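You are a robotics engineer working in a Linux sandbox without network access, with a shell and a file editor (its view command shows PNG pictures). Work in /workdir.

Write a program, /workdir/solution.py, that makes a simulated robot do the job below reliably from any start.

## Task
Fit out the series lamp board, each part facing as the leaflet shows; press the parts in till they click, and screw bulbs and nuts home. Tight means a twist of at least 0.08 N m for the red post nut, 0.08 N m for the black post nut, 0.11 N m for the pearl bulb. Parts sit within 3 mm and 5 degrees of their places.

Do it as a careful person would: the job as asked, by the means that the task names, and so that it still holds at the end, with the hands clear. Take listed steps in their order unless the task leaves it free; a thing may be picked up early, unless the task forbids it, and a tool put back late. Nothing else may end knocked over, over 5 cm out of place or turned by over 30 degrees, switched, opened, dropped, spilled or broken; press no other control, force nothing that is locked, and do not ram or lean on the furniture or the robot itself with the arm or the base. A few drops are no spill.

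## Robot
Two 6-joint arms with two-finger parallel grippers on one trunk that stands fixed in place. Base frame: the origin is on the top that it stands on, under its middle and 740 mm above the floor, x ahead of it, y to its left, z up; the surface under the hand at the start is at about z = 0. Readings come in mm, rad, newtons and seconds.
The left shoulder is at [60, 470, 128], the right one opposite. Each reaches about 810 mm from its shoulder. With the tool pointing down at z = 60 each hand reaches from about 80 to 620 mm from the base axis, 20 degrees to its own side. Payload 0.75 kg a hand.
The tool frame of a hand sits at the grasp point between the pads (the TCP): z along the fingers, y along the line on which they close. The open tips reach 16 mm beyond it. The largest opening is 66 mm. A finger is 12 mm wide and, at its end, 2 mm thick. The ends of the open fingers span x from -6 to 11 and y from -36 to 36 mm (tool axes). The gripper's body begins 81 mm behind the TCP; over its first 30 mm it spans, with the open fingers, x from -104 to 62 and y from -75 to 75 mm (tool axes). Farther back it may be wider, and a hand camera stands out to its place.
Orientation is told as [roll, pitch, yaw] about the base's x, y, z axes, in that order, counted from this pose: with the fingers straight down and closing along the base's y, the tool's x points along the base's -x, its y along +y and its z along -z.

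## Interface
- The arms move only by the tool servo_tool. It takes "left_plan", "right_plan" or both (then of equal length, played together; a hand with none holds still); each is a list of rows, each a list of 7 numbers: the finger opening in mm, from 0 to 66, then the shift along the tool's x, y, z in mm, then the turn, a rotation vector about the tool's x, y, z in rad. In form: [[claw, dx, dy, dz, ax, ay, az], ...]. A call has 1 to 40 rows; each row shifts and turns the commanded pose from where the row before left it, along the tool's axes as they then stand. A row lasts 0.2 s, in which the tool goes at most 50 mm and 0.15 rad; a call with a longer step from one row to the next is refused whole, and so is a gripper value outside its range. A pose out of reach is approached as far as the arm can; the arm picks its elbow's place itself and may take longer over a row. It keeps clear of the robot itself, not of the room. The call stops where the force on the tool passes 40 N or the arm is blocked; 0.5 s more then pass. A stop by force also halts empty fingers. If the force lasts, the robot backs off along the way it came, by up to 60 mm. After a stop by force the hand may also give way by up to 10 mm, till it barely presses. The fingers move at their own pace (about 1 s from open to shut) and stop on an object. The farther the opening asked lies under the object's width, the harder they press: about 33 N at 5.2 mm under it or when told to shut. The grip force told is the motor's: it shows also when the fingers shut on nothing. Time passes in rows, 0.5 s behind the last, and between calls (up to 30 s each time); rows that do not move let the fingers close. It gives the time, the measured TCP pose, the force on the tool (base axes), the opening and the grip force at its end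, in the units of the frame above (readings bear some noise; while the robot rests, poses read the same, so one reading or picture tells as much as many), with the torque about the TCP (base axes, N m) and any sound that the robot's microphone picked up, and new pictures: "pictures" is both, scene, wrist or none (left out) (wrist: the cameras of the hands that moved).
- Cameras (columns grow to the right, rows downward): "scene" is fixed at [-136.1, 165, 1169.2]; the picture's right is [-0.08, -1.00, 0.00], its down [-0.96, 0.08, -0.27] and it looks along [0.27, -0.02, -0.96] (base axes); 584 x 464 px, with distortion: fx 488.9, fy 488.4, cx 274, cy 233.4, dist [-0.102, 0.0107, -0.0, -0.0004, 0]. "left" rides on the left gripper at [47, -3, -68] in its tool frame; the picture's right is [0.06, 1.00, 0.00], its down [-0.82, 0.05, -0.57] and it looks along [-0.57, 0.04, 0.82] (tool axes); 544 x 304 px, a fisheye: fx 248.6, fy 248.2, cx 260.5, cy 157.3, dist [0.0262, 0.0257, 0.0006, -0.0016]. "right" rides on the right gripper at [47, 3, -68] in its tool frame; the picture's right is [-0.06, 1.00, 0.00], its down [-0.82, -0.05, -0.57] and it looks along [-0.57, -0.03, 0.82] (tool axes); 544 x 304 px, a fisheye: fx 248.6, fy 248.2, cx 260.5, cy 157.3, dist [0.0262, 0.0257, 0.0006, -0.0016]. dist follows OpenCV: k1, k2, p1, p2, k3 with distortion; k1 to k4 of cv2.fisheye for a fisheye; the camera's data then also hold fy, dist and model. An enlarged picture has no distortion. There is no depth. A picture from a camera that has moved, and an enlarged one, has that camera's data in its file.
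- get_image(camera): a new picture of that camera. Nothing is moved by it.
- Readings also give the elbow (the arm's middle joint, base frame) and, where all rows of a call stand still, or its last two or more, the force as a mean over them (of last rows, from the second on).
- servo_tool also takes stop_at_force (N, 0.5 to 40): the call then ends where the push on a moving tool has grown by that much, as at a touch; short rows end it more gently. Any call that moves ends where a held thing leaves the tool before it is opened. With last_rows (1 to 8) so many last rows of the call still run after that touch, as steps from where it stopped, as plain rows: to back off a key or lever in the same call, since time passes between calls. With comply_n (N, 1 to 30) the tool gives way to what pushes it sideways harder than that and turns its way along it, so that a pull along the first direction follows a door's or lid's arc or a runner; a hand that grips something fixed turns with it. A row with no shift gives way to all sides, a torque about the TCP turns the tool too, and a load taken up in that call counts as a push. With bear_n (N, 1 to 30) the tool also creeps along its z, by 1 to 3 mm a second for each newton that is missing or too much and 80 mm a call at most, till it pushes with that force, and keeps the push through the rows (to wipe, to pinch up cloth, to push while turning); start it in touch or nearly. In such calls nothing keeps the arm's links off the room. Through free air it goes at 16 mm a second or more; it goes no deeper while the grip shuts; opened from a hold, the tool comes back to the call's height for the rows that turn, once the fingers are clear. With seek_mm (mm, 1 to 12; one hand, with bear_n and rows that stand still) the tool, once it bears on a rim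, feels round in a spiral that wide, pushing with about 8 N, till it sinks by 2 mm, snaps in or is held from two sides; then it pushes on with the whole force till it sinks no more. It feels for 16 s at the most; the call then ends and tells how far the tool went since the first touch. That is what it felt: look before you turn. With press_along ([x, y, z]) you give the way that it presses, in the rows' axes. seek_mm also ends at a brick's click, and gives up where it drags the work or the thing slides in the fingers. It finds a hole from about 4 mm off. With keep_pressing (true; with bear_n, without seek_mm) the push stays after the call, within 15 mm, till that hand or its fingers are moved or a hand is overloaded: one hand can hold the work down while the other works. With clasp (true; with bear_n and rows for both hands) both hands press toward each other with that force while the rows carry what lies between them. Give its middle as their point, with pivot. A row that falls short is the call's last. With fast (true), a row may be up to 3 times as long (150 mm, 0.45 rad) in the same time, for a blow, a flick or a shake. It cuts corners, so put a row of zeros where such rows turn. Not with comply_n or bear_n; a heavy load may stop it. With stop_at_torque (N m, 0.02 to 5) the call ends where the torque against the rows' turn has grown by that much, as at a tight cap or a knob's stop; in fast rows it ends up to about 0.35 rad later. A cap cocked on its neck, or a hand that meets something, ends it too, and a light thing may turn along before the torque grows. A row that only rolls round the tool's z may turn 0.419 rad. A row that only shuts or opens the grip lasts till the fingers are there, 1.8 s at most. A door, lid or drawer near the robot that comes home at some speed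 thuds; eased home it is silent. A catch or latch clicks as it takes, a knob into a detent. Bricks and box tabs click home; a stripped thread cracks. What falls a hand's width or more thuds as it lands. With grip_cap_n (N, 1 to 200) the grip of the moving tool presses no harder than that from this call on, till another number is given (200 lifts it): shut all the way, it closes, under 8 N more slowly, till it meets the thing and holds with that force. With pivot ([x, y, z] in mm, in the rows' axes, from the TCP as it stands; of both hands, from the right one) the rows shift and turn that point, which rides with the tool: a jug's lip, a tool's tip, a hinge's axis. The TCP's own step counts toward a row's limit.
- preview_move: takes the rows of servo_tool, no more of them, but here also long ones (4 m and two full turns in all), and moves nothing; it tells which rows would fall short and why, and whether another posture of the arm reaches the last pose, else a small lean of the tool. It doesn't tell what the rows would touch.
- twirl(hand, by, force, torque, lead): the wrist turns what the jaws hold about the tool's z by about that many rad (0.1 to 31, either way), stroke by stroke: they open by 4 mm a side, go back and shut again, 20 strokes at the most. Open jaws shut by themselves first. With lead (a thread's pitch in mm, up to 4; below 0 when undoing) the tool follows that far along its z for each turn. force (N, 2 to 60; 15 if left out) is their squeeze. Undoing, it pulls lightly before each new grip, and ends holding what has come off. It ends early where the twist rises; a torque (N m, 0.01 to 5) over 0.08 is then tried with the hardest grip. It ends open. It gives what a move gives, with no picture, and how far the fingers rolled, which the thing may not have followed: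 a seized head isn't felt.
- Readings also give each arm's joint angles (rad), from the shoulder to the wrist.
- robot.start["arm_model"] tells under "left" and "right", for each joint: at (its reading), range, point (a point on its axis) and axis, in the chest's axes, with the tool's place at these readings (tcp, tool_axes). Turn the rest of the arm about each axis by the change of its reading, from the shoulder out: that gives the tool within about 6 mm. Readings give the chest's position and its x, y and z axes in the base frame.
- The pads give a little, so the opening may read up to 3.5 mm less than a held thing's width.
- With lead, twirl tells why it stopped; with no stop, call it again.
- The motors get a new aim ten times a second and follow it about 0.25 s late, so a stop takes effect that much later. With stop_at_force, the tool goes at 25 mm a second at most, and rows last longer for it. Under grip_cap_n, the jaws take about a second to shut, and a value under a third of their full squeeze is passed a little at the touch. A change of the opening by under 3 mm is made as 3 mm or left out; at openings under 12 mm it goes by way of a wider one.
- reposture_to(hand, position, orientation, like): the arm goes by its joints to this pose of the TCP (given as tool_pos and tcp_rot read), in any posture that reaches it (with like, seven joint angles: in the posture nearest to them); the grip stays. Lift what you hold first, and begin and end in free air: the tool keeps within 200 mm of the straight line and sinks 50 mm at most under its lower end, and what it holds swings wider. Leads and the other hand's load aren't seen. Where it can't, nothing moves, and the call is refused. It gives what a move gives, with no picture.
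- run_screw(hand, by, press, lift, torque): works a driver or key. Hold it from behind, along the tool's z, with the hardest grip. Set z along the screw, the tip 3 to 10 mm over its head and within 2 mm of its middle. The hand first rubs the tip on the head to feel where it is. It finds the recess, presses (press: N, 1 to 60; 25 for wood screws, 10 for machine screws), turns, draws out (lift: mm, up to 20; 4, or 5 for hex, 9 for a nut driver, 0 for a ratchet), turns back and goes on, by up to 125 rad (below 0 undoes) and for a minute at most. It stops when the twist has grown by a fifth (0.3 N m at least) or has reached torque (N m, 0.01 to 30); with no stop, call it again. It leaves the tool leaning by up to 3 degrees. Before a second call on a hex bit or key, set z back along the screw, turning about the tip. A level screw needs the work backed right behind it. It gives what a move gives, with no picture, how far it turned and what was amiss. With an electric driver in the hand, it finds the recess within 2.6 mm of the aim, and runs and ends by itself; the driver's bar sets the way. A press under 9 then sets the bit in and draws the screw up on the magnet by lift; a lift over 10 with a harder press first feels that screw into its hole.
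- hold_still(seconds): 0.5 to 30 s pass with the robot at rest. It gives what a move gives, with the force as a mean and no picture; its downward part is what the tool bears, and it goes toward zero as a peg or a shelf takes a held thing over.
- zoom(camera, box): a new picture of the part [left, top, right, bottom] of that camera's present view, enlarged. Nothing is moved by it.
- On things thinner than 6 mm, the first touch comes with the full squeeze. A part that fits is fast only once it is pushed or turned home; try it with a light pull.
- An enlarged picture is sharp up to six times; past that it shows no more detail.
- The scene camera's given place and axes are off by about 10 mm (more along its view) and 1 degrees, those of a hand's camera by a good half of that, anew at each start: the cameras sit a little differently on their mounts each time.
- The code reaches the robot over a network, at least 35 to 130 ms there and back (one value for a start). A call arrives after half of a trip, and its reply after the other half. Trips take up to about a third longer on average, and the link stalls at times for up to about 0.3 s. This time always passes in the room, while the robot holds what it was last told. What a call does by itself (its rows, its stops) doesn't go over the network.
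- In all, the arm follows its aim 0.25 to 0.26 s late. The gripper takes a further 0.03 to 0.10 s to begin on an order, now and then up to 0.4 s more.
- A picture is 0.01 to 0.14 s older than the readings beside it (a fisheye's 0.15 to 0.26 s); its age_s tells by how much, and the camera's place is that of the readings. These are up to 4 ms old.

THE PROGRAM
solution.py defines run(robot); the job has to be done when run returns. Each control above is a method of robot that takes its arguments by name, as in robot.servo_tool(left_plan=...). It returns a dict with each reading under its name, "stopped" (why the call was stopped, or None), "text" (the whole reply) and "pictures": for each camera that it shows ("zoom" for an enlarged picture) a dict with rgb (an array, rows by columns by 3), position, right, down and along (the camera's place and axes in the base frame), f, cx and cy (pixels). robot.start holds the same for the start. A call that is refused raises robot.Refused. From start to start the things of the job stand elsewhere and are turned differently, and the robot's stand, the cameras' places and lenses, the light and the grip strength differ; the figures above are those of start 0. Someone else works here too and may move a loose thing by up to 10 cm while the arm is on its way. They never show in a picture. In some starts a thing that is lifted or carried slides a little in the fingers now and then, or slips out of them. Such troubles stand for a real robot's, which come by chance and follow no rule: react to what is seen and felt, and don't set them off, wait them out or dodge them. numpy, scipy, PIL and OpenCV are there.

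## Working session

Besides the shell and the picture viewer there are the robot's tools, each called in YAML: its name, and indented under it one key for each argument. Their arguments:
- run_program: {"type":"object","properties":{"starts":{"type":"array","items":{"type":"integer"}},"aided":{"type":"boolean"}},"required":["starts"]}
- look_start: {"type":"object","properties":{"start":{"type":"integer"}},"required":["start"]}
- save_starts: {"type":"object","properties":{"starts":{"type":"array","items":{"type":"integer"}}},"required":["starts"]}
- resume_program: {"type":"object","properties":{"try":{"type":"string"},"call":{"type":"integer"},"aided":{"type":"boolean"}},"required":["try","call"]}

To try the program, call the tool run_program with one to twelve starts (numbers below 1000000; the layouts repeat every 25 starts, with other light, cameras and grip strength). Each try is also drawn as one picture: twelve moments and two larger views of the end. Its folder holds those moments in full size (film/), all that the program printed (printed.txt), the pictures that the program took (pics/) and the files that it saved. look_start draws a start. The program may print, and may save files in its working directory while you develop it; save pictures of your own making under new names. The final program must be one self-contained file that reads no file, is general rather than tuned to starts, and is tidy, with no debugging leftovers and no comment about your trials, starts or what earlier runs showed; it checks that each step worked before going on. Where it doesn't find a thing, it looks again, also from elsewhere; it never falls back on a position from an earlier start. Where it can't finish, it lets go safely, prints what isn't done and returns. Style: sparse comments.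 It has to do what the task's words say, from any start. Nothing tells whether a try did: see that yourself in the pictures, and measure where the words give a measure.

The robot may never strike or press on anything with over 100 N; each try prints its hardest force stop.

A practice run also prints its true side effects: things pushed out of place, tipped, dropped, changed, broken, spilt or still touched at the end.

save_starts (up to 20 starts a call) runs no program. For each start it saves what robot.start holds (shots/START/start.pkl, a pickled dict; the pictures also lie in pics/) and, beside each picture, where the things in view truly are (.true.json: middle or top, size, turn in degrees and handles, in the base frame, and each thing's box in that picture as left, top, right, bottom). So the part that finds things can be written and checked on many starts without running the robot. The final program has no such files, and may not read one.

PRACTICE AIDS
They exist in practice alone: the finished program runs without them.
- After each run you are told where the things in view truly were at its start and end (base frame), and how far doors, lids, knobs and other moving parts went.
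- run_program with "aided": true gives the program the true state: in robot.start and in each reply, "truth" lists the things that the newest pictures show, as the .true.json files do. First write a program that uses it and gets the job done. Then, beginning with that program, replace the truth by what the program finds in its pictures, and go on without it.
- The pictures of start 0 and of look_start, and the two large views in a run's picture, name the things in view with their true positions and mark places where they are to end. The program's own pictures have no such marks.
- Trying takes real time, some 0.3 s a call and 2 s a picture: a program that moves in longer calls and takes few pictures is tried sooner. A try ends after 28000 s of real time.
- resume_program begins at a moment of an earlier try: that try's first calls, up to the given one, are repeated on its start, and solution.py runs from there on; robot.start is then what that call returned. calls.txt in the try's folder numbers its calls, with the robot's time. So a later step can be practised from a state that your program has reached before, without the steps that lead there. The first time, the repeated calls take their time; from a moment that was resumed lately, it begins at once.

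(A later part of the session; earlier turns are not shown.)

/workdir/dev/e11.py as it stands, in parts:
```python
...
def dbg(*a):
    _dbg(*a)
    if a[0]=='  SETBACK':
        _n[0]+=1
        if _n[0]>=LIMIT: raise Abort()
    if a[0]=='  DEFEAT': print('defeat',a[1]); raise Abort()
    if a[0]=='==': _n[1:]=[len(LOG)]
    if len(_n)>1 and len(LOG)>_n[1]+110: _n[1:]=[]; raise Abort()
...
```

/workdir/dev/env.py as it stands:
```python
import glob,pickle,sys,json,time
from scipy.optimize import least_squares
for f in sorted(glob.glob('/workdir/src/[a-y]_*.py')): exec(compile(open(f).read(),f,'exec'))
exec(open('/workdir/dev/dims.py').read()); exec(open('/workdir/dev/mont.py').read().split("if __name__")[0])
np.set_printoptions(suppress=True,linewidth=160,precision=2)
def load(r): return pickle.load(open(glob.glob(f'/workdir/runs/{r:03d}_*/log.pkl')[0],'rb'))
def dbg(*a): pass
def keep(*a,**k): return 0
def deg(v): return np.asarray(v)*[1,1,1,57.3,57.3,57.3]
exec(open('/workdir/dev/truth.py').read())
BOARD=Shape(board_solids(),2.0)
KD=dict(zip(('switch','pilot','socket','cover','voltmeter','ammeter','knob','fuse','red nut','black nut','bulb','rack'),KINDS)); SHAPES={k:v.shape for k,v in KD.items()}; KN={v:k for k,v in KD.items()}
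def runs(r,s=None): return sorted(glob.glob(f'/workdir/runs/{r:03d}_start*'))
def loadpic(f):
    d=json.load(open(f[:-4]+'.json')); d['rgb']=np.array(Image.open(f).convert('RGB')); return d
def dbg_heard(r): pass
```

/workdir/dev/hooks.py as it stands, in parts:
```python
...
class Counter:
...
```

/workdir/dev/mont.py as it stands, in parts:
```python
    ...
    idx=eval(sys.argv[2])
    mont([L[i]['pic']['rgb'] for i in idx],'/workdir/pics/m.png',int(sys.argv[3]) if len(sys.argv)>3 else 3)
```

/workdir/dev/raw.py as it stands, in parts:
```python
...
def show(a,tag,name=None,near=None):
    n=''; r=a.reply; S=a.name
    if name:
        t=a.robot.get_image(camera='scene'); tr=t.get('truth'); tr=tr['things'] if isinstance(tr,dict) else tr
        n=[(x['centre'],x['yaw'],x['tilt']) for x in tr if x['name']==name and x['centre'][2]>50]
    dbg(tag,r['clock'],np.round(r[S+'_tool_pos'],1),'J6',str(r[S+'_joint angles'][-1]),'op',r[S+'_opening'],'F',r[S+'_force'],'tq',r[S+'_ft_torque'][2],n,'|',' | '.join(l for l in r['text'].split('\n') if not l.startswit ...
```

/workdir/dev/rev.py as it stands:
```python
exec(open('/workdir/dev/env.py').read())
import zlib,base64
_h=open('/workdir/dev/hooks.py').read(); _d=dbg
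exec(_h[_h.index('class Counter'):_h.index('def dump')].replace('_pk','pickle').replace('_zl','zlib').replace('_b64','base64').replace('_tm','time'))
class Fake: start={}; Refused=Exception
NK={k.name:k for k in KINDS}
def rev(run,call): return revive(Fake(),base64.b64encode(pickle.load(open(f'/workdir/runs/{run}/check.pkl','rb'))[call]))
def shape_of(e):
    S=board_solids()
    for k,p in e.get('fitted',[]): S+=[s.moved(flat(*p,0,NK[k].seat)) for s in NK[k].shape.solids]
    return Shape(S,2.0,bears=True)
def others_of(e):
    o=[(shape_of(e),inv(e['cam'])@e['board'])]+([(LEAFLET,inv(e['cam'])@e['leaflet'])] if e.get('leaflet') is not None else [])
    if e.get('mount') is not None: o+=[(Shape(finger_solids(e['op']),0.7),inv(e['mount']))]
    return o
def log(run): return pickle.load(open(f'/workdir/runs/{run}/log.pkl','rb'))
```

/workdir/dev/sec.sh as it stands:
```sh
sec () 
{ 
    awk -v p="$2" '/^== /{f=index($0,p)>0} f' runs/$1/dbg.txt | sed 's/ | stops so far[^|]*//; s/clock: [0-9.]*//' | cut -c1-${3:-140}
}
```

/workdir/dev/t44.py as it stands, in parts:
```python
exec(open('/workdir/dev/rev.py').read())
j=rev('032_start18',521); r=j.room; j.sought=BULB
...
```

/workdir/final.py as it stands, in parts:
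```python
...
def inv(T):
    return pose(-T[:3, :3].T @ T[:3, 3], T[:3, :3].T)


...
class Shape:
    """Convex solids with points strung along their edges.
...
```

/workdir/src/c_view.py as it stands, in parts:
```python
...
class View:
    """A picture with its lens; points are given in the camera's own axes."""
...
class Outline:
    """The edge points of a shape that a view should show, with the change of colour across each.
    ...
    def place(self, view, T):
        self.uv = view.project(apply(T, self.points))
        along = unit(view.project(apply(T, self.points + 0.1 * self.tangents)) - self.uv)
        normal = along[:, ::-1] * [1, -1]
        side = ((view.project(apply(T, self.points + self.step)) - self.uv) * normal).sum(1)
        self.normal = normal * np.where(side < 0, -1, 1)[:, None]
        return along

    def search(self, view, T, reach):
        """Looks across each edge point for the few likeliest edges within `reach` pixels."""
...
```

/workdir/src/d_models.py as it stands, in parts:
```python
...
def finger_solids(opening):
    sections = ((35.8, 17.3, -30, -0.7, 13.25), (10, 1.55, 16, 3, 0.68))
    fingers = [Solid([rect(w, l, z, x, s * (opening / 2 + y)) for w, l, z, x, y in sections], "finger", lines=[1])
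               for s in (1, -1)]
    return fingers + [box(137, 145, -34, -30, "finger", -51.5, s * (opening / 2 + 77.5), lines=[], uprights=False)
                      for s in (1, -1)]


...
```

```bash
cd /workdir; cat dev/mont.py; grep -n "def draw" -A14 dev/*.py | head -30; cat > dev/show.py <<'E'
# show.py RUN n n n ... : overlays of the logged fits
exec(open('/workdir/dev/rev.py').read())
L=log(sys.argv[1]); ims=[]
for n in map(int,sys.argv[2:]):
    e=L[n]; v=View(e['pic']); im=v.rgb.copy()
    sc=3 if im.shape[1]<500 else 2
    im=cv2.resize(im,None,fx=sc,fy=sc,interpolation=cv2.INTER_CUBIC)
    if e.get('T') is not None:
        sh=NK[e['kind']].shape if 'kind' in e else BOARD
        oth=[(Shape(finger_solids(e['op']),0.7),inv(e['mount']))] if e.get('mount') is not None else []
        o=Outline(v,sh,e['T'],oth,None); o.place(v,e['T'])
        for u in o.uv: cv2.circle(im,tuple(((u+0.5)*sc).astype(int)),1,(255,0,255),-1)
    im=cv2.resize(im,None,fx=520/im.shape[0],fy=520/im.shape[0],interpolation=cv2.INTER_AREA)
    cv2.putText(im,f"{n} {e['tag']}",(5,20),0,0.7,(255,255,0),2); ims.append(im)
rows=[];cur=[]
for im in ims:
    if sum(i.shape[1] for i in cur)+im.shape[1]>1600 and cur: rows.append(cur); cur=[]
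    cur.append(im)
rows.append(cur); W=max(sum(i.shape[1] for i in r) for r in rows)
Image.fromarray(np.vstack([np.pad(np.hstack(r),((0,0),(0,W-sum(i.shape[1] for i in r)),(0,0))) for r in rows])).save('/workdir/pics/m.png')
E
python3 dev/show.py 035_start44 161 163 164 165 166
```

```text
import sys,pickle,numpy as np
from PIL import Image
def mont(ims,out,cols=3):
    ims=[Image.fromarray(i) if isinstance(i,np.ndarray) else i for i in ims]
    w=max(i.width for i in ims);h=max(i.height for i in ims)
    W=Image.new('RGB',(w*min(cols,len(ims)),h*((len(ims)+cols-1)//cols)))
    for k,i in enumerate(ims): W.paste(i,(w*(k%cols),h*(k//cols)))
    W.save(out)
if __name__=='__main__':
    L=pickle.load(open(sys.argv[1],'rb'))
    idx=eval(sys.argv[2])
    mont([L[i]['pic']['rgb'] for i in idx],'/workdir/pics/m.png',int(sys.argv[3]) if len(sys.argv)>3 else 3)
dev/dims.py:21:def draw(view,shape,T,others=(),ground='table',img=None,s=1):
dev/dims.py-22-    if img is None: img=cv2.resize(view.rgb,None,fx=s,fy=s,interpolation=cv2.INTER_CUBIC)
dev/dims.py-23-    o=Outline(view,shape,T,others,ground,limit=3000)
dev/dims.py-24-    if len(o):
dev/dims.py-25-        o.search(view,T,3); sup=o.support(view,T)
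dev/dims.py-26-        for (u,v),q in zip((o.uv+0.5)*s-0.5,sup):
dev/dims.py-27-            cv2.circle(img,(int(round(u*16)),int(round(v*16))),10,(0,255,0) if q>0.4 else (255,0,255),-1,cv2.LINE_AA,4)
dev/dims.py-28-    return img
dev/dims.py-29-def bundle(views,Ts,build,D,free,others=None,ground='table',reaches=(6,4,3,3),sig=1.0,verbose=True):
dev/dims.py-30-    D=dict(D); D0=dict(D); Ts=list(Ts); n=len(free); others=others or [()]*len(views)
dev/dims.py-31-    for reach in reaches:
dev/dims.py-32-        sh=build(D); e0=sh.edges
dev/dims.py-33-        dE=[]
dev/dims.py-34-        for k in free:
dev/dims.py-35-            h=0.002 if k.startswith('da') or k.startswith('ang') else 0.02
```

View /workdir/pics/m.png

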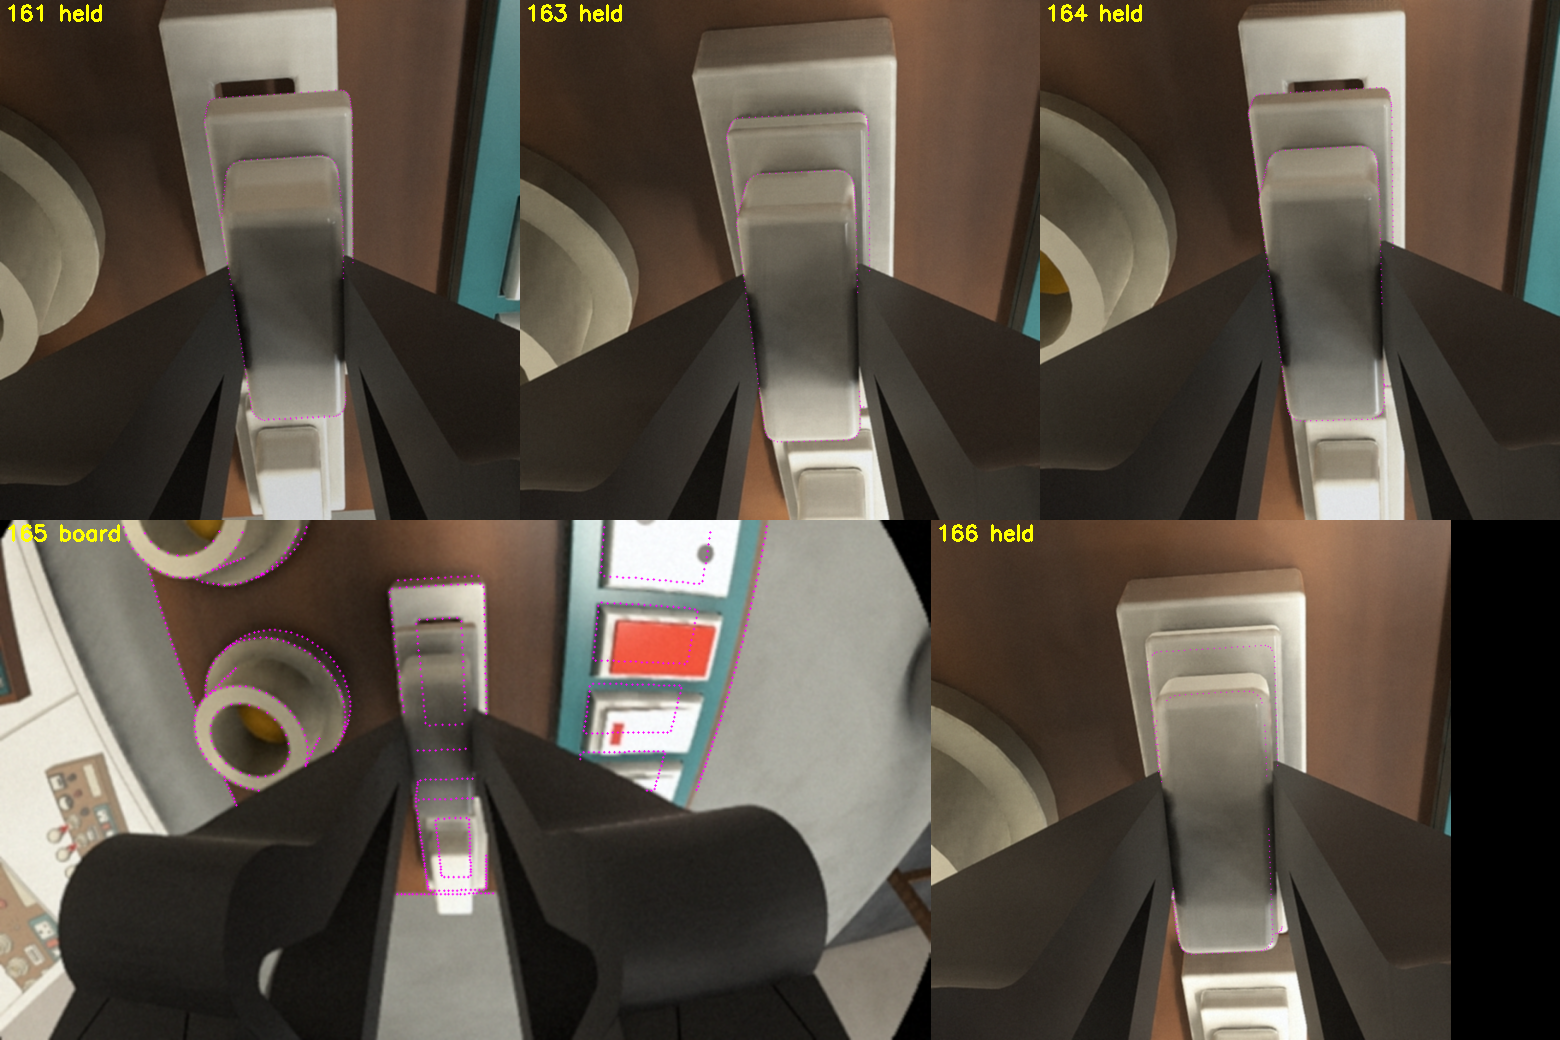

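```bash
cd /workdir; python3 dev/show.py 035_start44 178 180 182 ; cat > dev/t50.py <<'E'
import re,glob,sys,numpy as np,collections
S=collections.defaultdict(list)
for r in sorted(glob.glob('runs/03[2-9]_*')):
    try: t=open(r+'/dbg.txt').read()
    except: continue
    for sec in re.split(r'^== ',t,flags=re.M)[1:]:
        head=sec.split('\n')[0]; k=head.split(' (')[0]
        m=re.search(r'route \w+ fit[^\n]*lean ([-\d.]+) w ([\d.]+)(?:(?!route).)*?held (\d+) ([\d.]+) ([\d.]+) \[([^\]]*)\]\n\s+board',sec,flags=re.S)
        if not m: continue
        rest=sec[m.end():]
        S[k].append((float(m[5]),float(m[4]),np.array(m[6].split(),float),'first touch' in rest,rest.count("doesn't go in")+rest.count("doesn't click"),r[5:],int(m[3]),float(m[1]),float(m[2])))
for k,v in S.items():
    a=np.array([x[0] for x in v]); print(k,len(v),'score 5/25/50',np.percentile(a,[5,25,50]).round(2),'seek',sum(x[3] for x in v),'setb',sum(x[4]>0 for x in v))
np.set_printoptions(suppress=True,precision=1)
for x in S[sys.argv[1]]:
    if x[3] or x[4] or x[0]<0.55: print(x)
E
python3 dev/t50.py "fuse carrier"
```

```text
switch module 108 score 5/25/50 [0.56 0.61 0.65] seek 9 setb 1
pilot lamp module 36 score 5/25/50 [0.48 0.56 0.59] seek 2 setb 2
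three-pin module 35 score 5/25/50 [0.61 0.66 0.69] seek 6 setb 1
cover plate 35 score 5/25/50 [0.5  0.52 0.54] seek 2 setb 0
voltmeter 34 score 5/25/50 [0.72 0.77 0.79] seek 11 setb 2
ammeter 34 score 5/25/50 [0.72 0.73 0.77] seek 12 setb 2
knob 34 score 5/25/50 [0.71 0.75 0.78] seek 13 setb 1
fuse carrier 68 score 5/25/50 [0.53 0.63 0.68] seek 32 setb 8
red nut 34 score 5/25/50 [0.41 0.44 0.46] seek 6 setb 0
black nut 34 score 5/25/50 [0.68 0.7  0.72] seek 3 setb 0
bulb 102 score 5/25/50 [0.56 0.61 0.63] seek 4 setb 0
(0.69, 0.69, array([-0.4,  0.5, -1.1,  0.2,  0.3, -0.2]), True, 0, '032_start15', 73, -0.2, 36.0)
(0.72, 0.66, array([-0.7, -0. ,  1.9, -1.8, -0.2, -0.2]), True, 0, '032_start16', 109, 0.0, 14.0)
(0.66, 0.66, array([-1.2,  0.6, -0.1, -0.5,  0.8, -0.3]), True, 0, '032_start18', 79, 0.0, 36.0)
(0.53, 0.49, array([-0.3,  0.2, -0.2,  1.8,  0.7, -0.7]), False, 0, '032_start18', 84, 0.0, 14.0)
(0.66, 0.66, array([-1.1,  0.5, -1.7, -0. ,  0.3, -0.2]), True, 0, '032_start19', 95, 0.0, 14.0)
(0.69, 0.69, array([ 2. ,  0.1,  1.7,  0.1, -0.1,  0.3]), True, 0, '032_start19', 100, -0.2, 14.0)
(0.59, 0.59, array([-0.9,  0.8,  0.9,  0.3,  0.3,  0.3]), True, 0, '032_start25', 82, 0.4, 36.0)
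(0.71, 0.71, array([ 0.9,  0.5, -1.6,  0.8,  0.2,  0.1]), True, 1, '032_start26', 79, 0.0, 14.0)
(0.71, 0.71, array([0.7, 0.4, 0.2, 0.5, 0.2, 0. ]), True, 0, '032_start29', 83, 0.0, 14.0)
(0.69, 0.63, array([-1.9,  0.5,  0.1,  0.5,  2.6,  0.7]), True, 0, '032_start30', 87, 0.0, 36.0)
(0.59, 0.59, array([ 0.8,  0.2,  0.6, -0. ,  1. , -0.3]), True, 0, '032_start42', 86, 0.0, 36.0)
(0.57, 0.57, array([-1.2,  0.1, -0.1, -0.2, -0.2, -0.1]), True, 1, '032_start42', 91, 0.4, 14.0)
(0.8, 0.8, array([-0.1,  0.3,  2.5,  0.1, -0.1,  0. ]), True, 2, '033_start18', 88, 0.0, 14.0)
(0.5, 0.5, array([-0.8,  0.2, -1.1,  0.4, -0.2,  0.5]), False, 0, '033_start28', 81, 0.2, 14.0)
(0.74, 0.74, array([-0.2,  0.6,  2.4,  0. ,  0.6, -0. ]), True, 0, '033_start31', 104, -0.2, 36.0)
(0.74, 0.69, array([-0.9,  0.8, -1.3,  2.5,  0.8,  1.2]), True, 0, '033_start31', 109, -0.2, 36.0)
(0.67, 0.67, array([ 0.1,  0.1, -0.6,  0.5, -0.1, -0. ]), True, 0, '033_start32', 95, -0.2, 14.0)
(0.59, 0.59, array([-0.4,  0.1, -0. ,  0.2,  0.1,  0.2]), True, 0, '033_start34', 83, 0.0, 14.0)
(0.74, 0.74, array([-0.4,  0.1,  0. ,  0.1,  1. ,  0.4]), True, 0, '033_start34', 88, 0.0, 36.0)
(0.69, 0.65, array([ 0.7,  0.1, -0.6,  0.7,  0.4, -0.1]), True, 1, '033_start35', 78, -0.2, 14.0)
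(0.61, 0.61, array([-1.1,  0.5, -1.8, -1.2,  0.1,  0. ]), True, 0, '033_start36', 135, 0.0, 14.0)
(0.66, 0.66, array([ 0.1,  0.5,  0. , -0.1,  0.2,  0. ]), True, 0, '033_start38', 79, 0.0, 14.0)
(0.67, 0.67, array([-0.3,  0.5,  0.6, -0.2,  1. , -0.4]), True, 0, '033_start38', 84, 0.0, 36.0)
(0.7, 0.7, array([-0.8, -0.4, -0.2, -0. ,  0.7, -0. ]), True, 1, '035_start40', 103, 0.0, 14.0)
(0.46, 0.46, array([ 1. ,  0. ,  1.5, -0.5, -0.1, -1.3]), True, 0, '035_start41', 207, 0.0, 14.0)
(0.53, 0.53, array([-0.3,  1. , -0.3,  0.3,  0.1, -0.3]), False, 0, '035_start43', 94, 0.0, 14.0)
(0.57, 0.57, array([ 0.1,  0.3,  0.3, -0.3, -0. , -0. ]), True, 0, '035_start44', 156, 0.0, 14.0)
(0.67, 0.67, array([ 1.1,  0.4, -0.1, -0.2,  0.3,  0.2]), True, 5, '035_start44', 161, -0.2, 14.0)
(0.63, 0.63, array([-0.4,  3.3, -0.5, -0. , -0.1, -0.2]), True, 1, '035_start50', 82, 0.4, 36.0)
(0.51, 0.51, array([ 0.7,  0.3, -0.4,  0.1,  0.3, -0.5]), False, 0, '035_start53', 79, 0.2, 14.0)
(0.62, 0.62, array([-1.1,  0.4, -1.1, -0. ,  0.1, -0.3]), True, 0, '035_start54', 73, 0.0, 14.0)
(0.66, 0.66, array([-0.3,  0.1, -1.7,  0.1,  0. , -0.1]), True, 0, '035_start55', 86, 0.0, 14.0)
(0.75, 0.75, array([ 0.7,  0.1,  0. ,  0. ,  0.7, -0.1]), True, 0, '035_start55', 91, 0.0, 36.0)
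(0.72, 0.72, array([0.1, 0.7, 0. , 0. , 0.1, 0.3]), True, 0, '035_start56', 103, -0.2, 36.0)
(0.73, 0.73, array([-0.3,  0.5,  1.2, -0. , -0. ,  0.3]), True, 0, '035_start56', 108, -0.2, 36.0)
(0.65, 0.59, array([-0.1,  0.5, -0.7,  2.9,  2.9, -1.2]), True, 1, '035_start57', 79, -0.2, 14.0)
```

View /workdir/pics/m.png

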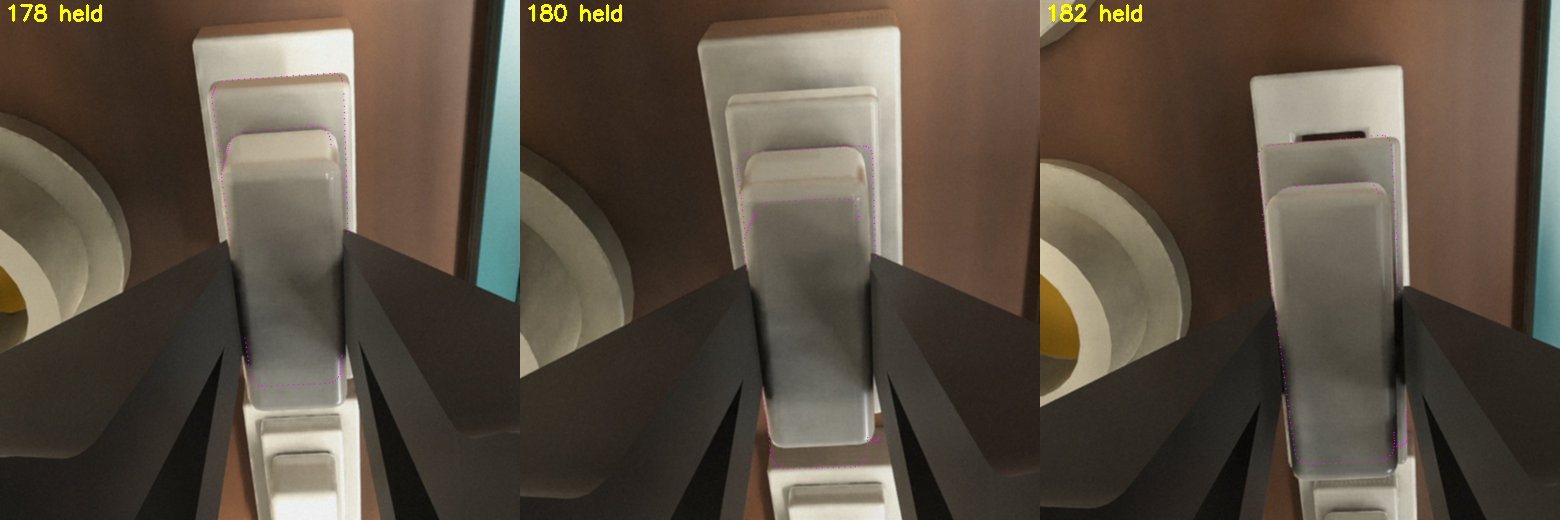

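```bash
cd /workdir; sed -n '121,250p' src/c_view.py
```

```text
        return along

    def search(self, view, T, reach):
        """Looks across each edge point for the few likeliest edges within `reach` pixels."""
        along = self.place(view, T)
        s = np.arange(-int(reach) - 2, int(reach) + 3, dtype=float)
        line = self.uv[:, None] + s[:, None] * self.normal[:, None]
        profile = sum(view.sample(line + t * along[:, None]) for t in (-1.5, 0, 1.5)) / 3
        level = (profile[:, 2:] + profile[:, :-2]).mean(2, keepdims=True) / 2
        grad = (profile[:, 2:] - profile[:, :-2]) / 2 * np.sqrt(140 / (level + 20))
        size = np.linalg.norm(grad, axis=2)
        agree = (grad * self.change[:, None]).sum(2)
        power = np.where(self.contrast[:, None] > 45, np.maximum(agree, 0.1 * size), size)
        power *= view.inside(line[:, 1:-1], 1)
        lo, mid, hi = power[:, :-2], power[:, 1:-1], power[:, 2:]
        peaks = np.where((mid > lo) & (mid >= hi), mid, 0)
        best = np.argsort(-peaks, 1)[:, :4]
        lo, mid, hi, peaks = (np.take_along_axis(v, best, 1) for v in (lo, mid, hi, peaks))
        self.offset = s[2:-2][best] + np.clip(0.5 * (lo - hi) / np.minimum(lo - 2 * mid + hi, -1e-6), -0.5, 0.5)
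        knee = 4 + self.contrast[:, None] / 16
        self.strength = peaks ** 2 / (peaks ** 2 + knee ** 2)

    def misfit(self, moved, blur):
        """Soft match of the points, shifted by `moved` pixels: the offsets still to go and their weights."""
        r = self.offset - moved[:, None]
        w = self.strength * np.exp(-0.5 * (r / blur) ** 2)
        total = w.sum(1)
        return (w * r).sum(1) / np.maximum(total, 1e-9), self.trust * total / (total + 0.25)

    def moved(self, view, T):
        return ((view.project(apply(T, self.points)) - self.uv) * self.normal).sum(1)

    def support(self, view, T, blur=1.2):
        r = self.offset - self.moved(view, T)[:, None]
        return (self.strength * np.exp(-0.5 * (r / blur) ** 2)).max(1)


class Fit:
    def __init__(self, T, score=0.0, count=0, info=None):
        self.T, self.score, self.count = T, score, count
        self.info = np.zeros((6, 6)) if info is None else info


def fit_pose(view, shape, T, spread, reach, prior=None, others=(), ground="table", about=(0, 0, 0)):
    """Draws a shape's pose in the camera's axes onto the edges of the picture.

    `spread` tells how far it may lie from `prior` along and about the shape's own axes, through the point `about`.
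    """
    C = pose(about)
    Ci = inv(C)
    prior = T if prior is None else prior
    stiff = np.diag(1 / np.square(spread))
    reach, last = max(reach, 3.0), False
    while True:
        line = Outline(view, shape, T, others, ground)
        if len(line) < 12:
            return Fit(T)
        line.search(view, T, reach)
        J = np.stack([line.moved(view, T @ C @ twist(d) @ Ci) for d in np.diag(NUDGE)], 1) / NUDGE
        away = untwist(Ci @ inv(prior) @ T @ C)
        x = np.zeros(6)
        for blur in np.geomspace(reach / 2, max(reach / 6, 0.8), 8):
            r, w = line.misfit(J @ x, blur)
            # Neighbouring points share their errors, so they count as fewer.
            w = w / (max(blur, 1.0) ** 2 * max(1.0, len(line) / 150))
            info = (J.T * w) @ J
            x = x + np.linalg.solve(info + stiff, J.T @ (w * r) - stiff @ (away + x))
        T = T @ C @ twist(x) @ Ci
        if last:
            score = (line.support(view, T) * line.trust).sum() / line.trust.sum()
            return Fit(T, float(score), len(line), info)
        last = reach <= 3.0
        reach = max(3.0, reach * 0.5)


def likely_shifts(view, line, T, reach, count=3):
    """The shifts of an outline over the picture, up to `reach` pixels, at which it lies best on edges."""
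    grain = max(1, int(round(reach / 12)))
    slopes = view.slopes(grain)
    line.place(view, T)
    k = np.unique(np.linspace(0, len(line) - 1, 160).astype(int))
    steps = np.arange(-int(reach / grain) - 1, int(reach / grain) + 2)
    u, v = np.round((line.uv[k] + 0.5) / grain - 0.5).astype(int).T
    u = np.clip(u[:, None, None] + steps[None, None, :], 0, slopes.shape[1] - 1)
    v = np.clip(v[:, None, None] + steps[None, :, None], 0, slopes.shape[0] - 1)
    weights = (line.normal[k, :, None] * line.change[k, None, :]).reshape(-1, 6).astype(np.float32)
    power = np.einsum("kvuc,kc->kvu", slopes[v, u], weights)
    power = np.where(line.contrast[k, None, None] > 45, np.maximum(power, 0), power) ** 2
    total = np.tensordot(line.trust[k], power / (power + (4 + line.contrast[k, None, None] / 16) ** 2), 1)
    total /= line.trust[k].sum()
    v, u = np.nonzero((total == ndimage.maximum_filter(total, 3)) & (total >= 0.6 * total.max()))
    best = np.argsort(-total[v, u])[:count]
    return [(total[v[i], u[i]], steps[[u[i], v[i]]] * float(grain)) for i in best], grain


def shifted(view, line, T, pixels, spread, about):
    """The least unlikely change of the pose T that moves its outline by so many pixels."""
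    C = pose(about)
    points = line.points[::max(1, len(line) // 40)]
    uv = view.project(apply(T, points))
    J = np.stack([(view.project(apply(T @ C @ twist(d) @ inv(C), points)) - uv).ravel() for d in np.diag(NUDGE)], 1)
    J = J / NUDGE * spread
    loose = len(points) * (1 + 0.05 * norm(pixels)) ** 2
    x = np.linalg.solve(J.T @ J + loose * np.eye(6), J.T @ np.tile(pixels, len(points)))
    return T @ C @ twist(x * spread) @ inv(C)


def find_pose(view, shape, T, spread, reach, others=(), ground="table", about=(0, 0, 0), count=3):
    """Like fit_pose, from a guess that may be `reach` pixels off."""
    line = Outline(view, shape, T, others, ground, 200)
    if len(line) < 12:
        return Fit(T)
    shifts, grain = likely_shifts(view, line, T, reach, count)
    best = Fit(T)
    for _, pixels in shifts:
        start = shifted(view, line, T, pixels, spread, about)
        fit = fit_pose(view, shape, start, spread, max(4.0 * grain, 0.3 * reach), T, others, ground, about)
        if fit.score > best.score:
            best = fit
        if best.score > 0.68:
            break
    return best
```

```bash
cd /workdir; cat > dev/t51.py <<'E'
import re,glob,sys,numpy as np,collections
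np.set_printoptions(suppress=True,precision=1,linewidth=200)
S=collections.defaultdict(list)
for r in sorted(glob.glob('runs/0[23][0-9]_*')):
    if int(r[5:8])<26: continue
    try: t=open(r+'/dbg.txt').read()
    except: continue
    for sec in re.split(r'^== ',t,flags=re.M)[1:]:
        head=sec.split('\n')[0]; k=head.split(' (')[0]
        if k!=sys.argv[1]: continue
        m=re.search(r'route (\w+) fit[^\n]*lean ([-\d.]+) w ([\d.]+)(?:(?!route).)*?held (\d+) ([\d.]+) ([\d.]+) \[([^\]]*)\]\n\s+board',sec,flags=re.S)
        if not m: continue
        rest=sec[m.end():]
        S[float(m[3]),abs(float(m[2]))>0].append(('first touch' in rest,rest.count("doesn't go in")+rest.count("doesn't click")>0,'REGRIP' in rest,float(m[6]),*np.array(m[7].split(),float)))
for k,v in sorted(S.items()):
    v=np.array(v,float); print(k,len(v),'seek,setback,regrip',v[:,:3].sum(0),'score %.2f'%v[:,3].mean(),'corr mean',v[:,4:].mean(0),'sd',v[:,4:].std(0))
E
for k in "fuse carrier" "switch module" "pilot lamp module" "three-pin module" voltmeter ammeter knob; do echo $k; python3 dev/t51.py "$k"; done
```

```text
fuse carrier
(14.0, False) 41 seek,setback,regrip [14.  3.  4.] score 0.65 corr mean [-0.3  0.3 -0.3  0.1  0.1 -0.1] sd [0.7 0.2 1.  0.6 0.2 0.3]
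(14.0, True) 10 seek,setback,regrip [8. 4. 3.] score 0.63 corr mean [ 0.2  0.2 -0.3  0.4  0.4 -0.1] sd [0.9 0.1 0.7 0.9 0.9 0.4]
(36.0, False) 23 seek,setback,regrip [7. 0. 0.] score 0.72 corr mean [-0.4  0.4  0.3  0.2  1.2  0. ] sd [0.7 0.2 0.7 0.5 1.  0.3]
(36.0, True) 16 seek,setback,regrip [8. 1. 0.] score 0.72 corr mean [-0.5  0.6  0.1  0.2  0.4  0. ] sd [0.8 0.8 1.1 0.7 0.3 0.4]
switch module
(22.0, False) 17 seek,setback,regrip [0. 0. 0.] score 0.68 corr mean [-0.4  0.3 -0.   0.1  0.1 -0.1] sd [0.6 0.2 0.8 0.2 0.2 0.2]
(22.0, True) 4 seek,setback,regrip [2. 0. 1.] score 0.72 corr mean [ 0.4  0.4  1.3 -0.   0.6  0.2] sd [1.4 0.1 2.3 0.2 0.2 0.3]
(40.0, False) 104 seek,setback,regrip [6. 1. 4.] score 0.64 corr mean [-0.1  0.3  0.2  0.1  0.3  0. ] sd [0.8 0.2 1.  0.2 0.6 0.3]
(40.0, True) 18 seek,setback,regrip [3. 0. 4.] score 0.65 corr mean [-0.3  0.3  0.2  0.1  0.3  0.1] sd [1.  0.3 0.7 0.2 0.6 0.3]
pilot lamp module
(40.0, False) 36 seek,setback,regrip [0. 0. 1.] score 0.60 corr mean [-0.3  0.3  0.2 -0.   1.  -0. ] sd [0.8 0.2 1.  0.1 0.7 0.2]
(40.0, True) 11 seek,setback,regrip [3. 2. 2.] score 0.66 corr mean [-0.4  0.3 -0.   0.   0.4 -0. ] sd [1.1 0.1 0.8 0.1 1.4 0.2]
three-pin module
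(40.0, False) 33 seek,setback,regrip [5. 0. 2.] score 0.68 corr mean [-0.4  0.3 -0.3 -0.   0.4  0. ] sd [0.9 0.2 1.4 0.2 0.2 0.2]
(40.0, True) 12 seek,setback,regrip [3. 1. 2.] score 0.75 corr mean [ 0.3  0.3  0.2 -0.   0.4  0.2] sd [1.  0.2 1.4 0.2 0.3 0.6]
voltmeter
(50.4, False) 36 seek,setback,regrip [10.  1.  0.] score 0.79 corr mean [-0.3  0.2 -0.  -0.  -0.1  0.6] sd [0.9 0.2 0.9 0.2 0.2 1.7]
(50.4, True) 8 seek,setback,regrip [4. 1. 1.] score 0.77 corr mean [ 0.6  0.2 -0.1  0.   0.   0. ] sd [0.8 0.2 0.7 0.2 0.1 0.1]
ammeter
(48.0, False) 27 seek,setback,regrip [9. 2. 1.] score 0.75 corr mean [-0.3  0.2 -0.1 -0.   0.   0.1] sd [1.  0.2 1.3 0.2 0.2 0.2]
(48.0, True) 16 seek,setback,regrip [6. 0. 4.] score 0.79 corr mean [-0.   0.1  0.2 -0.1 -0.3  0. ] sd [1.3 0.2 1.7 0.2 1.  0.3]
knob
(26.0, False) 32 seek,setback,regrip [11.  1.  1.] score 0.77 corr mean [-0.2  0.2 -0.8 -0.1 -0.   0. ] sd [1.1 0.2 0.7 0.2 0.3 0.7]
(26.0, True) 13 seek,setback,regrip [6. 0. 3.] score 0.77 corr mean [-0.   0.2 -0.4  0.  -0.  -0.2] sd [1.1 0.2 0.8 0.3 0.2 0.9]
```

```bash
cd /workdir; cat > dev/t52.py <<'E'
import re,glob,sys,numpy as np,collections
np.set_printoptions(suppress=True,precision=1,linewidth=200)
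S=collections.defaultdict(list); R=collections.Counter()
for r in sorted(glob.glob('runs/0[23][0-9]_*')):
    if int(r[5:8])<26: continue
    try: t=open(r+'/dbg.txt').read()
    except: continue
    for sec in re.split(r'^== ',t,flags=re.M)[1:]:
        head=sec.split('\n')[0]; k=head.split(' (')[0]
        parts=re.split(r'(?=  route )',sec)
        for i,p in enumerate(parts):
            m=re.match(r'  route (\w+) relay[^\n]*lean ([-\d.]+)',p)
            if m and 'down' in p:
                nxt=parts[i+1] if i+1<len(parts) else ''
                R[abs(float(m[2])),'bad' if ('rescue' in nxt.split('\n')[0] or "isn't where" in nxt or 'LOST' in p) else 'ok']+=1
            m=re.match(r'  route (\w+) fit[^\n]*lean ([-\d.]+)',p)
            if m and 'offered' in p and 'nut' not in k and 'bulb' not in k:
                S[float(m[2])].append(('first touch' in p,"doesn't go in" in p,"doesn't click" in p,'REGRIP' in p,'passed its limit' in p,'LOST' in p))
for k,v in sorted(S.items()): print(k,len(v),'seek,noin,noclick,regrip,forcestop,lost',np.array(v).sum(0))
print(sorted(R.items()))
E
python3 dev/t52.py; . dev/sec.sh;  sec 035_start51 "voltmeter" 120 | grep -v "settled" | awk '/lower/{l=$0;next} {if(l)print l; l=""; print}' | uniq | head -70
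```

```text
-0.4 23 seek,noin,noclick,regrip,forcestop,lost [8 1 0 4 0 0]
-0.2 50 seek,noin,noclick,regrip,forcestop,lost [18  3  0  8  5  0]
0.0 388 seek,noin,noclick,regrip,forcestop,lost [64  8  1 17  3  0]
0.2 23 seek,noin,noclick,regrip,forcestop,lost [6 1 0 5 0 0]
0.4 20 seek,noin,noclick,regrip,forcestop,lost [11  1  3  6  3  0]
[((0.0, 'ok'), 101), ((0.2, 'ok'), 18), ((0.4, 'ok'), 21)]
== voltmeter (68, 63) call 316 clock 715.60
    seen bulb 0.83 [ 247.8  -457.46    0.  ] 129.57 tilt 0.00
    hints scene [(0.5, [-65.0, -516.0, 24.0])]
    seen bulb 0.93 [ 317.61 -222.68    0.  ] 132.12 tilt 0.00
    seen bulb 0.77 [127.21 -46.49   0.  ] 132.16 tilt 0.00
    hints scene [(0.46, [129.0, -46.0, 13.0])]
    seen bulb 0.64 [127.23 -46.5    0.  ] 132.16 tilt 0.00
    hints scene [(0.31, [127.0, -45.0, 21.0])]
    hints scene [(0.57, [-54.0, 517.0, 24.0])]
    seen bulb 0.86 [ 247.95 -457.17    0.  ] 85.72 tilt 0.00
    seen bulb 0.81 [ 471.94 -258.98    0.  ] 131.98 tilt 0.00
    hints scene [(0.37, [353.0, -225.0, 24.0])]
    seen bulb 0.82 [ 471.7  -259.03    0.  ] 175.21 tilt 0.00
    seen bulb 0.93 [ 317.63 -222.64    0.  ] 132.12 tilt 0.00
    hints scene []
    hints left []
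    hints right []
  lacking ['voltmeter'] 65
    seen bulb 0.59 [ 249.45 -455.52    0.  ] 66.31 tilt 0.00
    hints right [(0.52, [143.0, -603.0, 24.0]), (0.49, [135.0, -531.0, 27.0]), (0.59, [84.0, -328.0, 25.0]), (0.34, [328
    hints right []
    hints right [(0.39, [152.0, -604.0, 24.0])]
    hints right []
    hints right [(0.39, [196.0, -606.0, 24.0])]
  lacking ['voltmeter'] 51
    hints right []
  lacking ['voltmeter'] 37
    hints right []
  lacking ['voltmeter'] 32
    hints left [(0.39, [-35.0, 386.0, 22.0])]
  lacking ['voltmeter'] 27
    hints left []
  lacking ['voltmeter'] 24
    hints left []
  lacking ['voltmeter'] 19
    seen bulb 0.85 [ 474.66 -259.66    0.  ] 21.44 tilt 0.00
    hints right []
  lacking ['voltmeter'] 15
    hints right []
  lacking ['voltmeter'] 13
    seen bulb 0.76 [ 248.22 -456.08    0.  ] 6.10 tilt 0.00
    hints right [(0.53, [169.0, -597.0, 25.0]), (0.5, [-4.0, -311.0, 25.0]), (0.46, [150.0, -547.0, 24.0]), (0.51, [250.
    hints right [(0.39, [153.0, -605.0, 24.0]), (0.34, [145.0, -527.0, 25.0])]
    hints right []
    hints right [(0.4, [198.0, -605.0, 24.0])]
    hints right []
    hints right [(0.4, [267.0, -131.0, 24.0])]
    seen bulb 0.77 [ 319.11 -223.34    0.  ] 133.73 tilt 0.00
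    hints right []
  lacking ['voltmeter'] 10
    hints right [(0.4, [135.0, -532.0, 25.0]), (0.39, [63.0, -575.0, 25.0]), (0.31, [-49.0, -143.0, 25.0]), (0.37, [-8.0
    hints right [(0.41, [-64.0, -415.0, 27.0])]
    hints right []
  lacking ['voltmeter'] 8
    hints left [(0.46, [-59.0, 424.0, 27.0]), (0.52, [145.0, 439.0, 24.0])]
    hints left []
  lacking ['voltmeter'] 7
    hints left []
  lacking ['voltmeter'] 6
    hints left []
  lacking ['voltmeter'] 5
    hints left [(0.38, [18.0, 343.0, 23.0])]
  lacking ['voltmeter'] 4
    hints left [(0.34, [148.0, 441.0, 25.0])]
  lacking ['voltmeter'] 3
    seen voltmeter 0.77 [127.54 -47.21   0.  ] 177.98 tilt 0.00
  lacking [] 2
      preview every row is in reach
  route right fit [386.54 -31.03] 7.53 lean 0 w 50.40 d 4.50 at [127.54 -47.21] 177.98 end tilt 0.00 0.00
    part 140 0.82 0.82 [-0.52 -1.05  2.51 -0.34  0.2   0.55]
```

```bash
cd /workdir; . dev/sec.sh;  sec 035_start51 "voltmeter" 110 | sed -n '/route right fit/,$p' | grep -v "settled" | awk '/lower/{l=$0;next} {if(l)print l; l=""; print}' | uniq | head -64; grep "^==" runs/035_start41/dbg.txt | head -8;  sec 035_start41 "three-pin" 110 | grep -v "hints\|seen\|lower" | head -30
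```

```text
  route right fit [386.54 -31.03] 7.53 lean 0 w 50.40 d 4.50 at [127.54 -47.21] 177.98 end tilt 0.00 0.00
    part 140 0.82 0.82 [-0.52 -1.05  2.51 -0.34  0.2   0.55]
    near 142 0.79 [-0.07 -0.18 -0.1   0.03  0.04  0.06]
    grip 49.60 50.40 33.10
    held 143 0.76 0.76 [-1.42  0.06 -2.13 -0.05 -0.23  0.08]
    board 144 0.66 405 [ 0.41  0.45 -0.23 -0.15  0.06 -0.06]
        lower [0.85 0.3  0.39] False
    offered [-0.08  1.22 52.64 -0.15  0.39 -0.05]
        lower [ -0.92   0.22 -12.46] False
      at [ 0.21  0.92 50.46  0.02  0.63 -0.08]
      bear 8 [9.4, 10.7, 10.4] 
      at [-1.38  1.38 50.04  0.61  1.38 -0.18]
      bear 8 [-6.1, -7.4, -3.7]  | the right tool went since the first touch: [-1.5, 0.2, -1.0]| stopped in ro
      at [-1.49  0.03 49.29  0.92  1.79  0.25]
  SETBACK it doesn't go in 
    held 145 0.77 0.77 [-0.18  0.01  0.19 -0.05  1.93  0.11]
    board 146 0.62 410 [ 0.27  0.53 -0.5  -0.24  0.04 -0.06]
        lower [1.28 0.52 1.5 ] False
    offered [ 0.24  0.82 50.6  -0.64  0.06  0.04]
        lower [ -0.86  -0.51 -12.13] False
      at [-0.53  0.85 50.13 -0.37  0.39 -0.08]
      bear 8 [7.8, 7.9, 10.0] 
      at [-0.71  0.82 50.05 -0.22  0.33 -0.19]
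      bear 8 [0.3, 0.3, 1.7]  | the right tool went since the first touch: [-3.9, 0.2, -3.4]| stopped in row 8
      at [-1.24 -2.55 46.92  0.41  1.45  0.69]
  SETBACK it doesn't go in 
    held 147 0.32 0.77 [ 0.03  0.02 -0.39 -0.07  9.43  0.36]
    board 148 0.64 413 [-0.    0.3  -0.35 -0.17 -0.02  0.02]
        lower [ 0.05 -0.43  0.62] False
    offered [-0.43 -0.05 50.38 -0.12  0.04 -0.02]
        lower [ -0.04  -0.27 -12.48] False
      at [-0.27  0.03 50.48 -0.17  0.36 -0.01]
      bear 8 [11.6, 13.3, 11.4] 
      at [-0.5   0.29 50.21  0.15  0.65 -0.07]
      bear 8 [10.1, 10.1, 4.4]  | the right tool went since the first touch: [-0.8, 0.2, -1.4]| stopped in row
      at [-0.99 -0.35 48.72  0.26  0.89  0.34]
  SETBACK it doesn't go in 
    held 149 0.49 0.84 [-0.03 -0.02 -0.07  0.24  4.79  0.11]
        lower [ -0.5   -4.2  -10.64] True
    down [140.54 -15.52   2.64] 2.19 1.22
        look 150
        look 151
  route right fit [386.54 -31.03] 7.57 lean 0 w 50.40 d 4.50 at [140.54 -15.52] 179.32 end tilt 0.00 0.00
    part 152 0.84 0.84 [-0.15  1.55  2.6  -0.39 -0.04  0.03]
    near 154 0.77 [-0.04  0.14 -0.22  0.04 -0.   -0.05]
    grip 49.60 50.40 32.90
    held 155 0.78 0.78 [-1.29  0.09  0.06  0.18 -0.03  0.17]
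    board 156 0.72 381 [-0.1   0.45 -0.2  -0.27 -0.08  0.06]
        lower [-1.06 -0.67 -0.5 ] False
    offered [-0.25 -0.92 50.1  -0.43  0.26  0.46]
        lower [ 1.55 -0.78 -1.26] False
      at [-0.78 -1.51 39.25 -0.72  0.15  0.5 ]
    held 157 0.74 0.74 [-0.    0.01 -0.05 -0.02 -0.06 -0.06]
      at [-0.05  1.13 39.28 -0.66 -0.04  0.54]
      HEARD snap 1319.30
      bear 24 [2.1, 2.9, 28.0]  | heard: snap
      at [-0.61 -1.84 38.47 -0.25  0.75  0.6 ]
== survey call 27 clock 70.30
== switch module (-135, -62) call 134 clock 459.30
== switch module (-107, -62) call 157 clock 494.20
== switch module (-79, -62) call 183 clock 541.10
== pilot lamp module (-51, -62) call 255 clock 667.90
== three-pin module (-12, -62) call 309 clock 757.80
== cover plate (-68, -62) call 364 clock 865.50
== voltmeter (68, 63) call 413 clock 960.20
== three-pin module (-12, -62) call 309 clock 757.80
  route left relay [200. -80.] 2.91 lean 0 w 44 d 4.00 at [284.72 318.13] 49.42 end tilt 0.00 0.00
    part 90 0.84 0.84 [ 0.92 -0.81  0.01 -0.26 -0.22 -0.03]
    near 92 0.73 [-0.26 -0.06 -0.64  0.18 -0.06 -0.08]
      settled 0 [ 0.19 -0.23 -0.2 ]
    grip 42.90 44 32.20
    held 93 0.74 0.74 [-0.37  0.25 -0.21 -0.03  0.37  0.12]
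    down [200.5  -80.18   0.26] 0.16 0.27
        look 94
        look 95
  route right fit [ 431.76 -111.25] 3.75 lean 0 w 40 d 4.00 at [200.5  -80.18] 29.99 end tilt 0.00 0.00
    part 96 0.84 0.84 [ 0.63 -0.6   0.5  -0.   -0.39  0.27]
    near 98 0.03 [-0.31  3.75  0.48  0.02  0.02 -0.55]
  SETBACK it has been moved 
  route right fit [ 431.76 -111.25] 11.94 lean 0 w 40 d 4.00 at [201.34 -80.39] 30.26 end tilt 0.00 0.00
    part 99 0.02 0.10 [-11.05   9.89   3.33   0.24  -0.05   0.6 ]
  SETBACK it isn't where it was 
  route right fit [ 431.76 -111.25] 17.35 lean 0.20 w 40 d 4.00 at [149.38 -47.02] 30.74 end tilt 0.00 0.20
    part 101 0.82 0.82 [ 0.86 -0.49 -0.11 -0.01 -0.26  0.04]
    near 103 0.81 [ 0.22 -0.08  0.18  0.06 -0.12 -0.04]
      settled 3 [-0.08 -0.73  0.26]
    grip 38.90 40 33.10
    held 104 0.71 0.71 [ 0.24  0.4  -0.1  -0.03 -0.06  0.3 ]
    board 105 0.64 730 [ 0.77 -1.4   0.42  0.03  0.24  0.06]
      settled 0 [ 0.04 -0.35 -1.27]
    offered [ 0.35  0.04 52.27 -0.1  -0.02  0.17]
      at [-0.52 -0.2  39.07 -0.22  0.05 -0.04]
      at [-0.52 -0.2  39.07 -0.22  0.05 -0.04]
      at [-0.52 -0.2  39.07 -0.22  0.05 -0.04]
      HEARD snap 862.00
```

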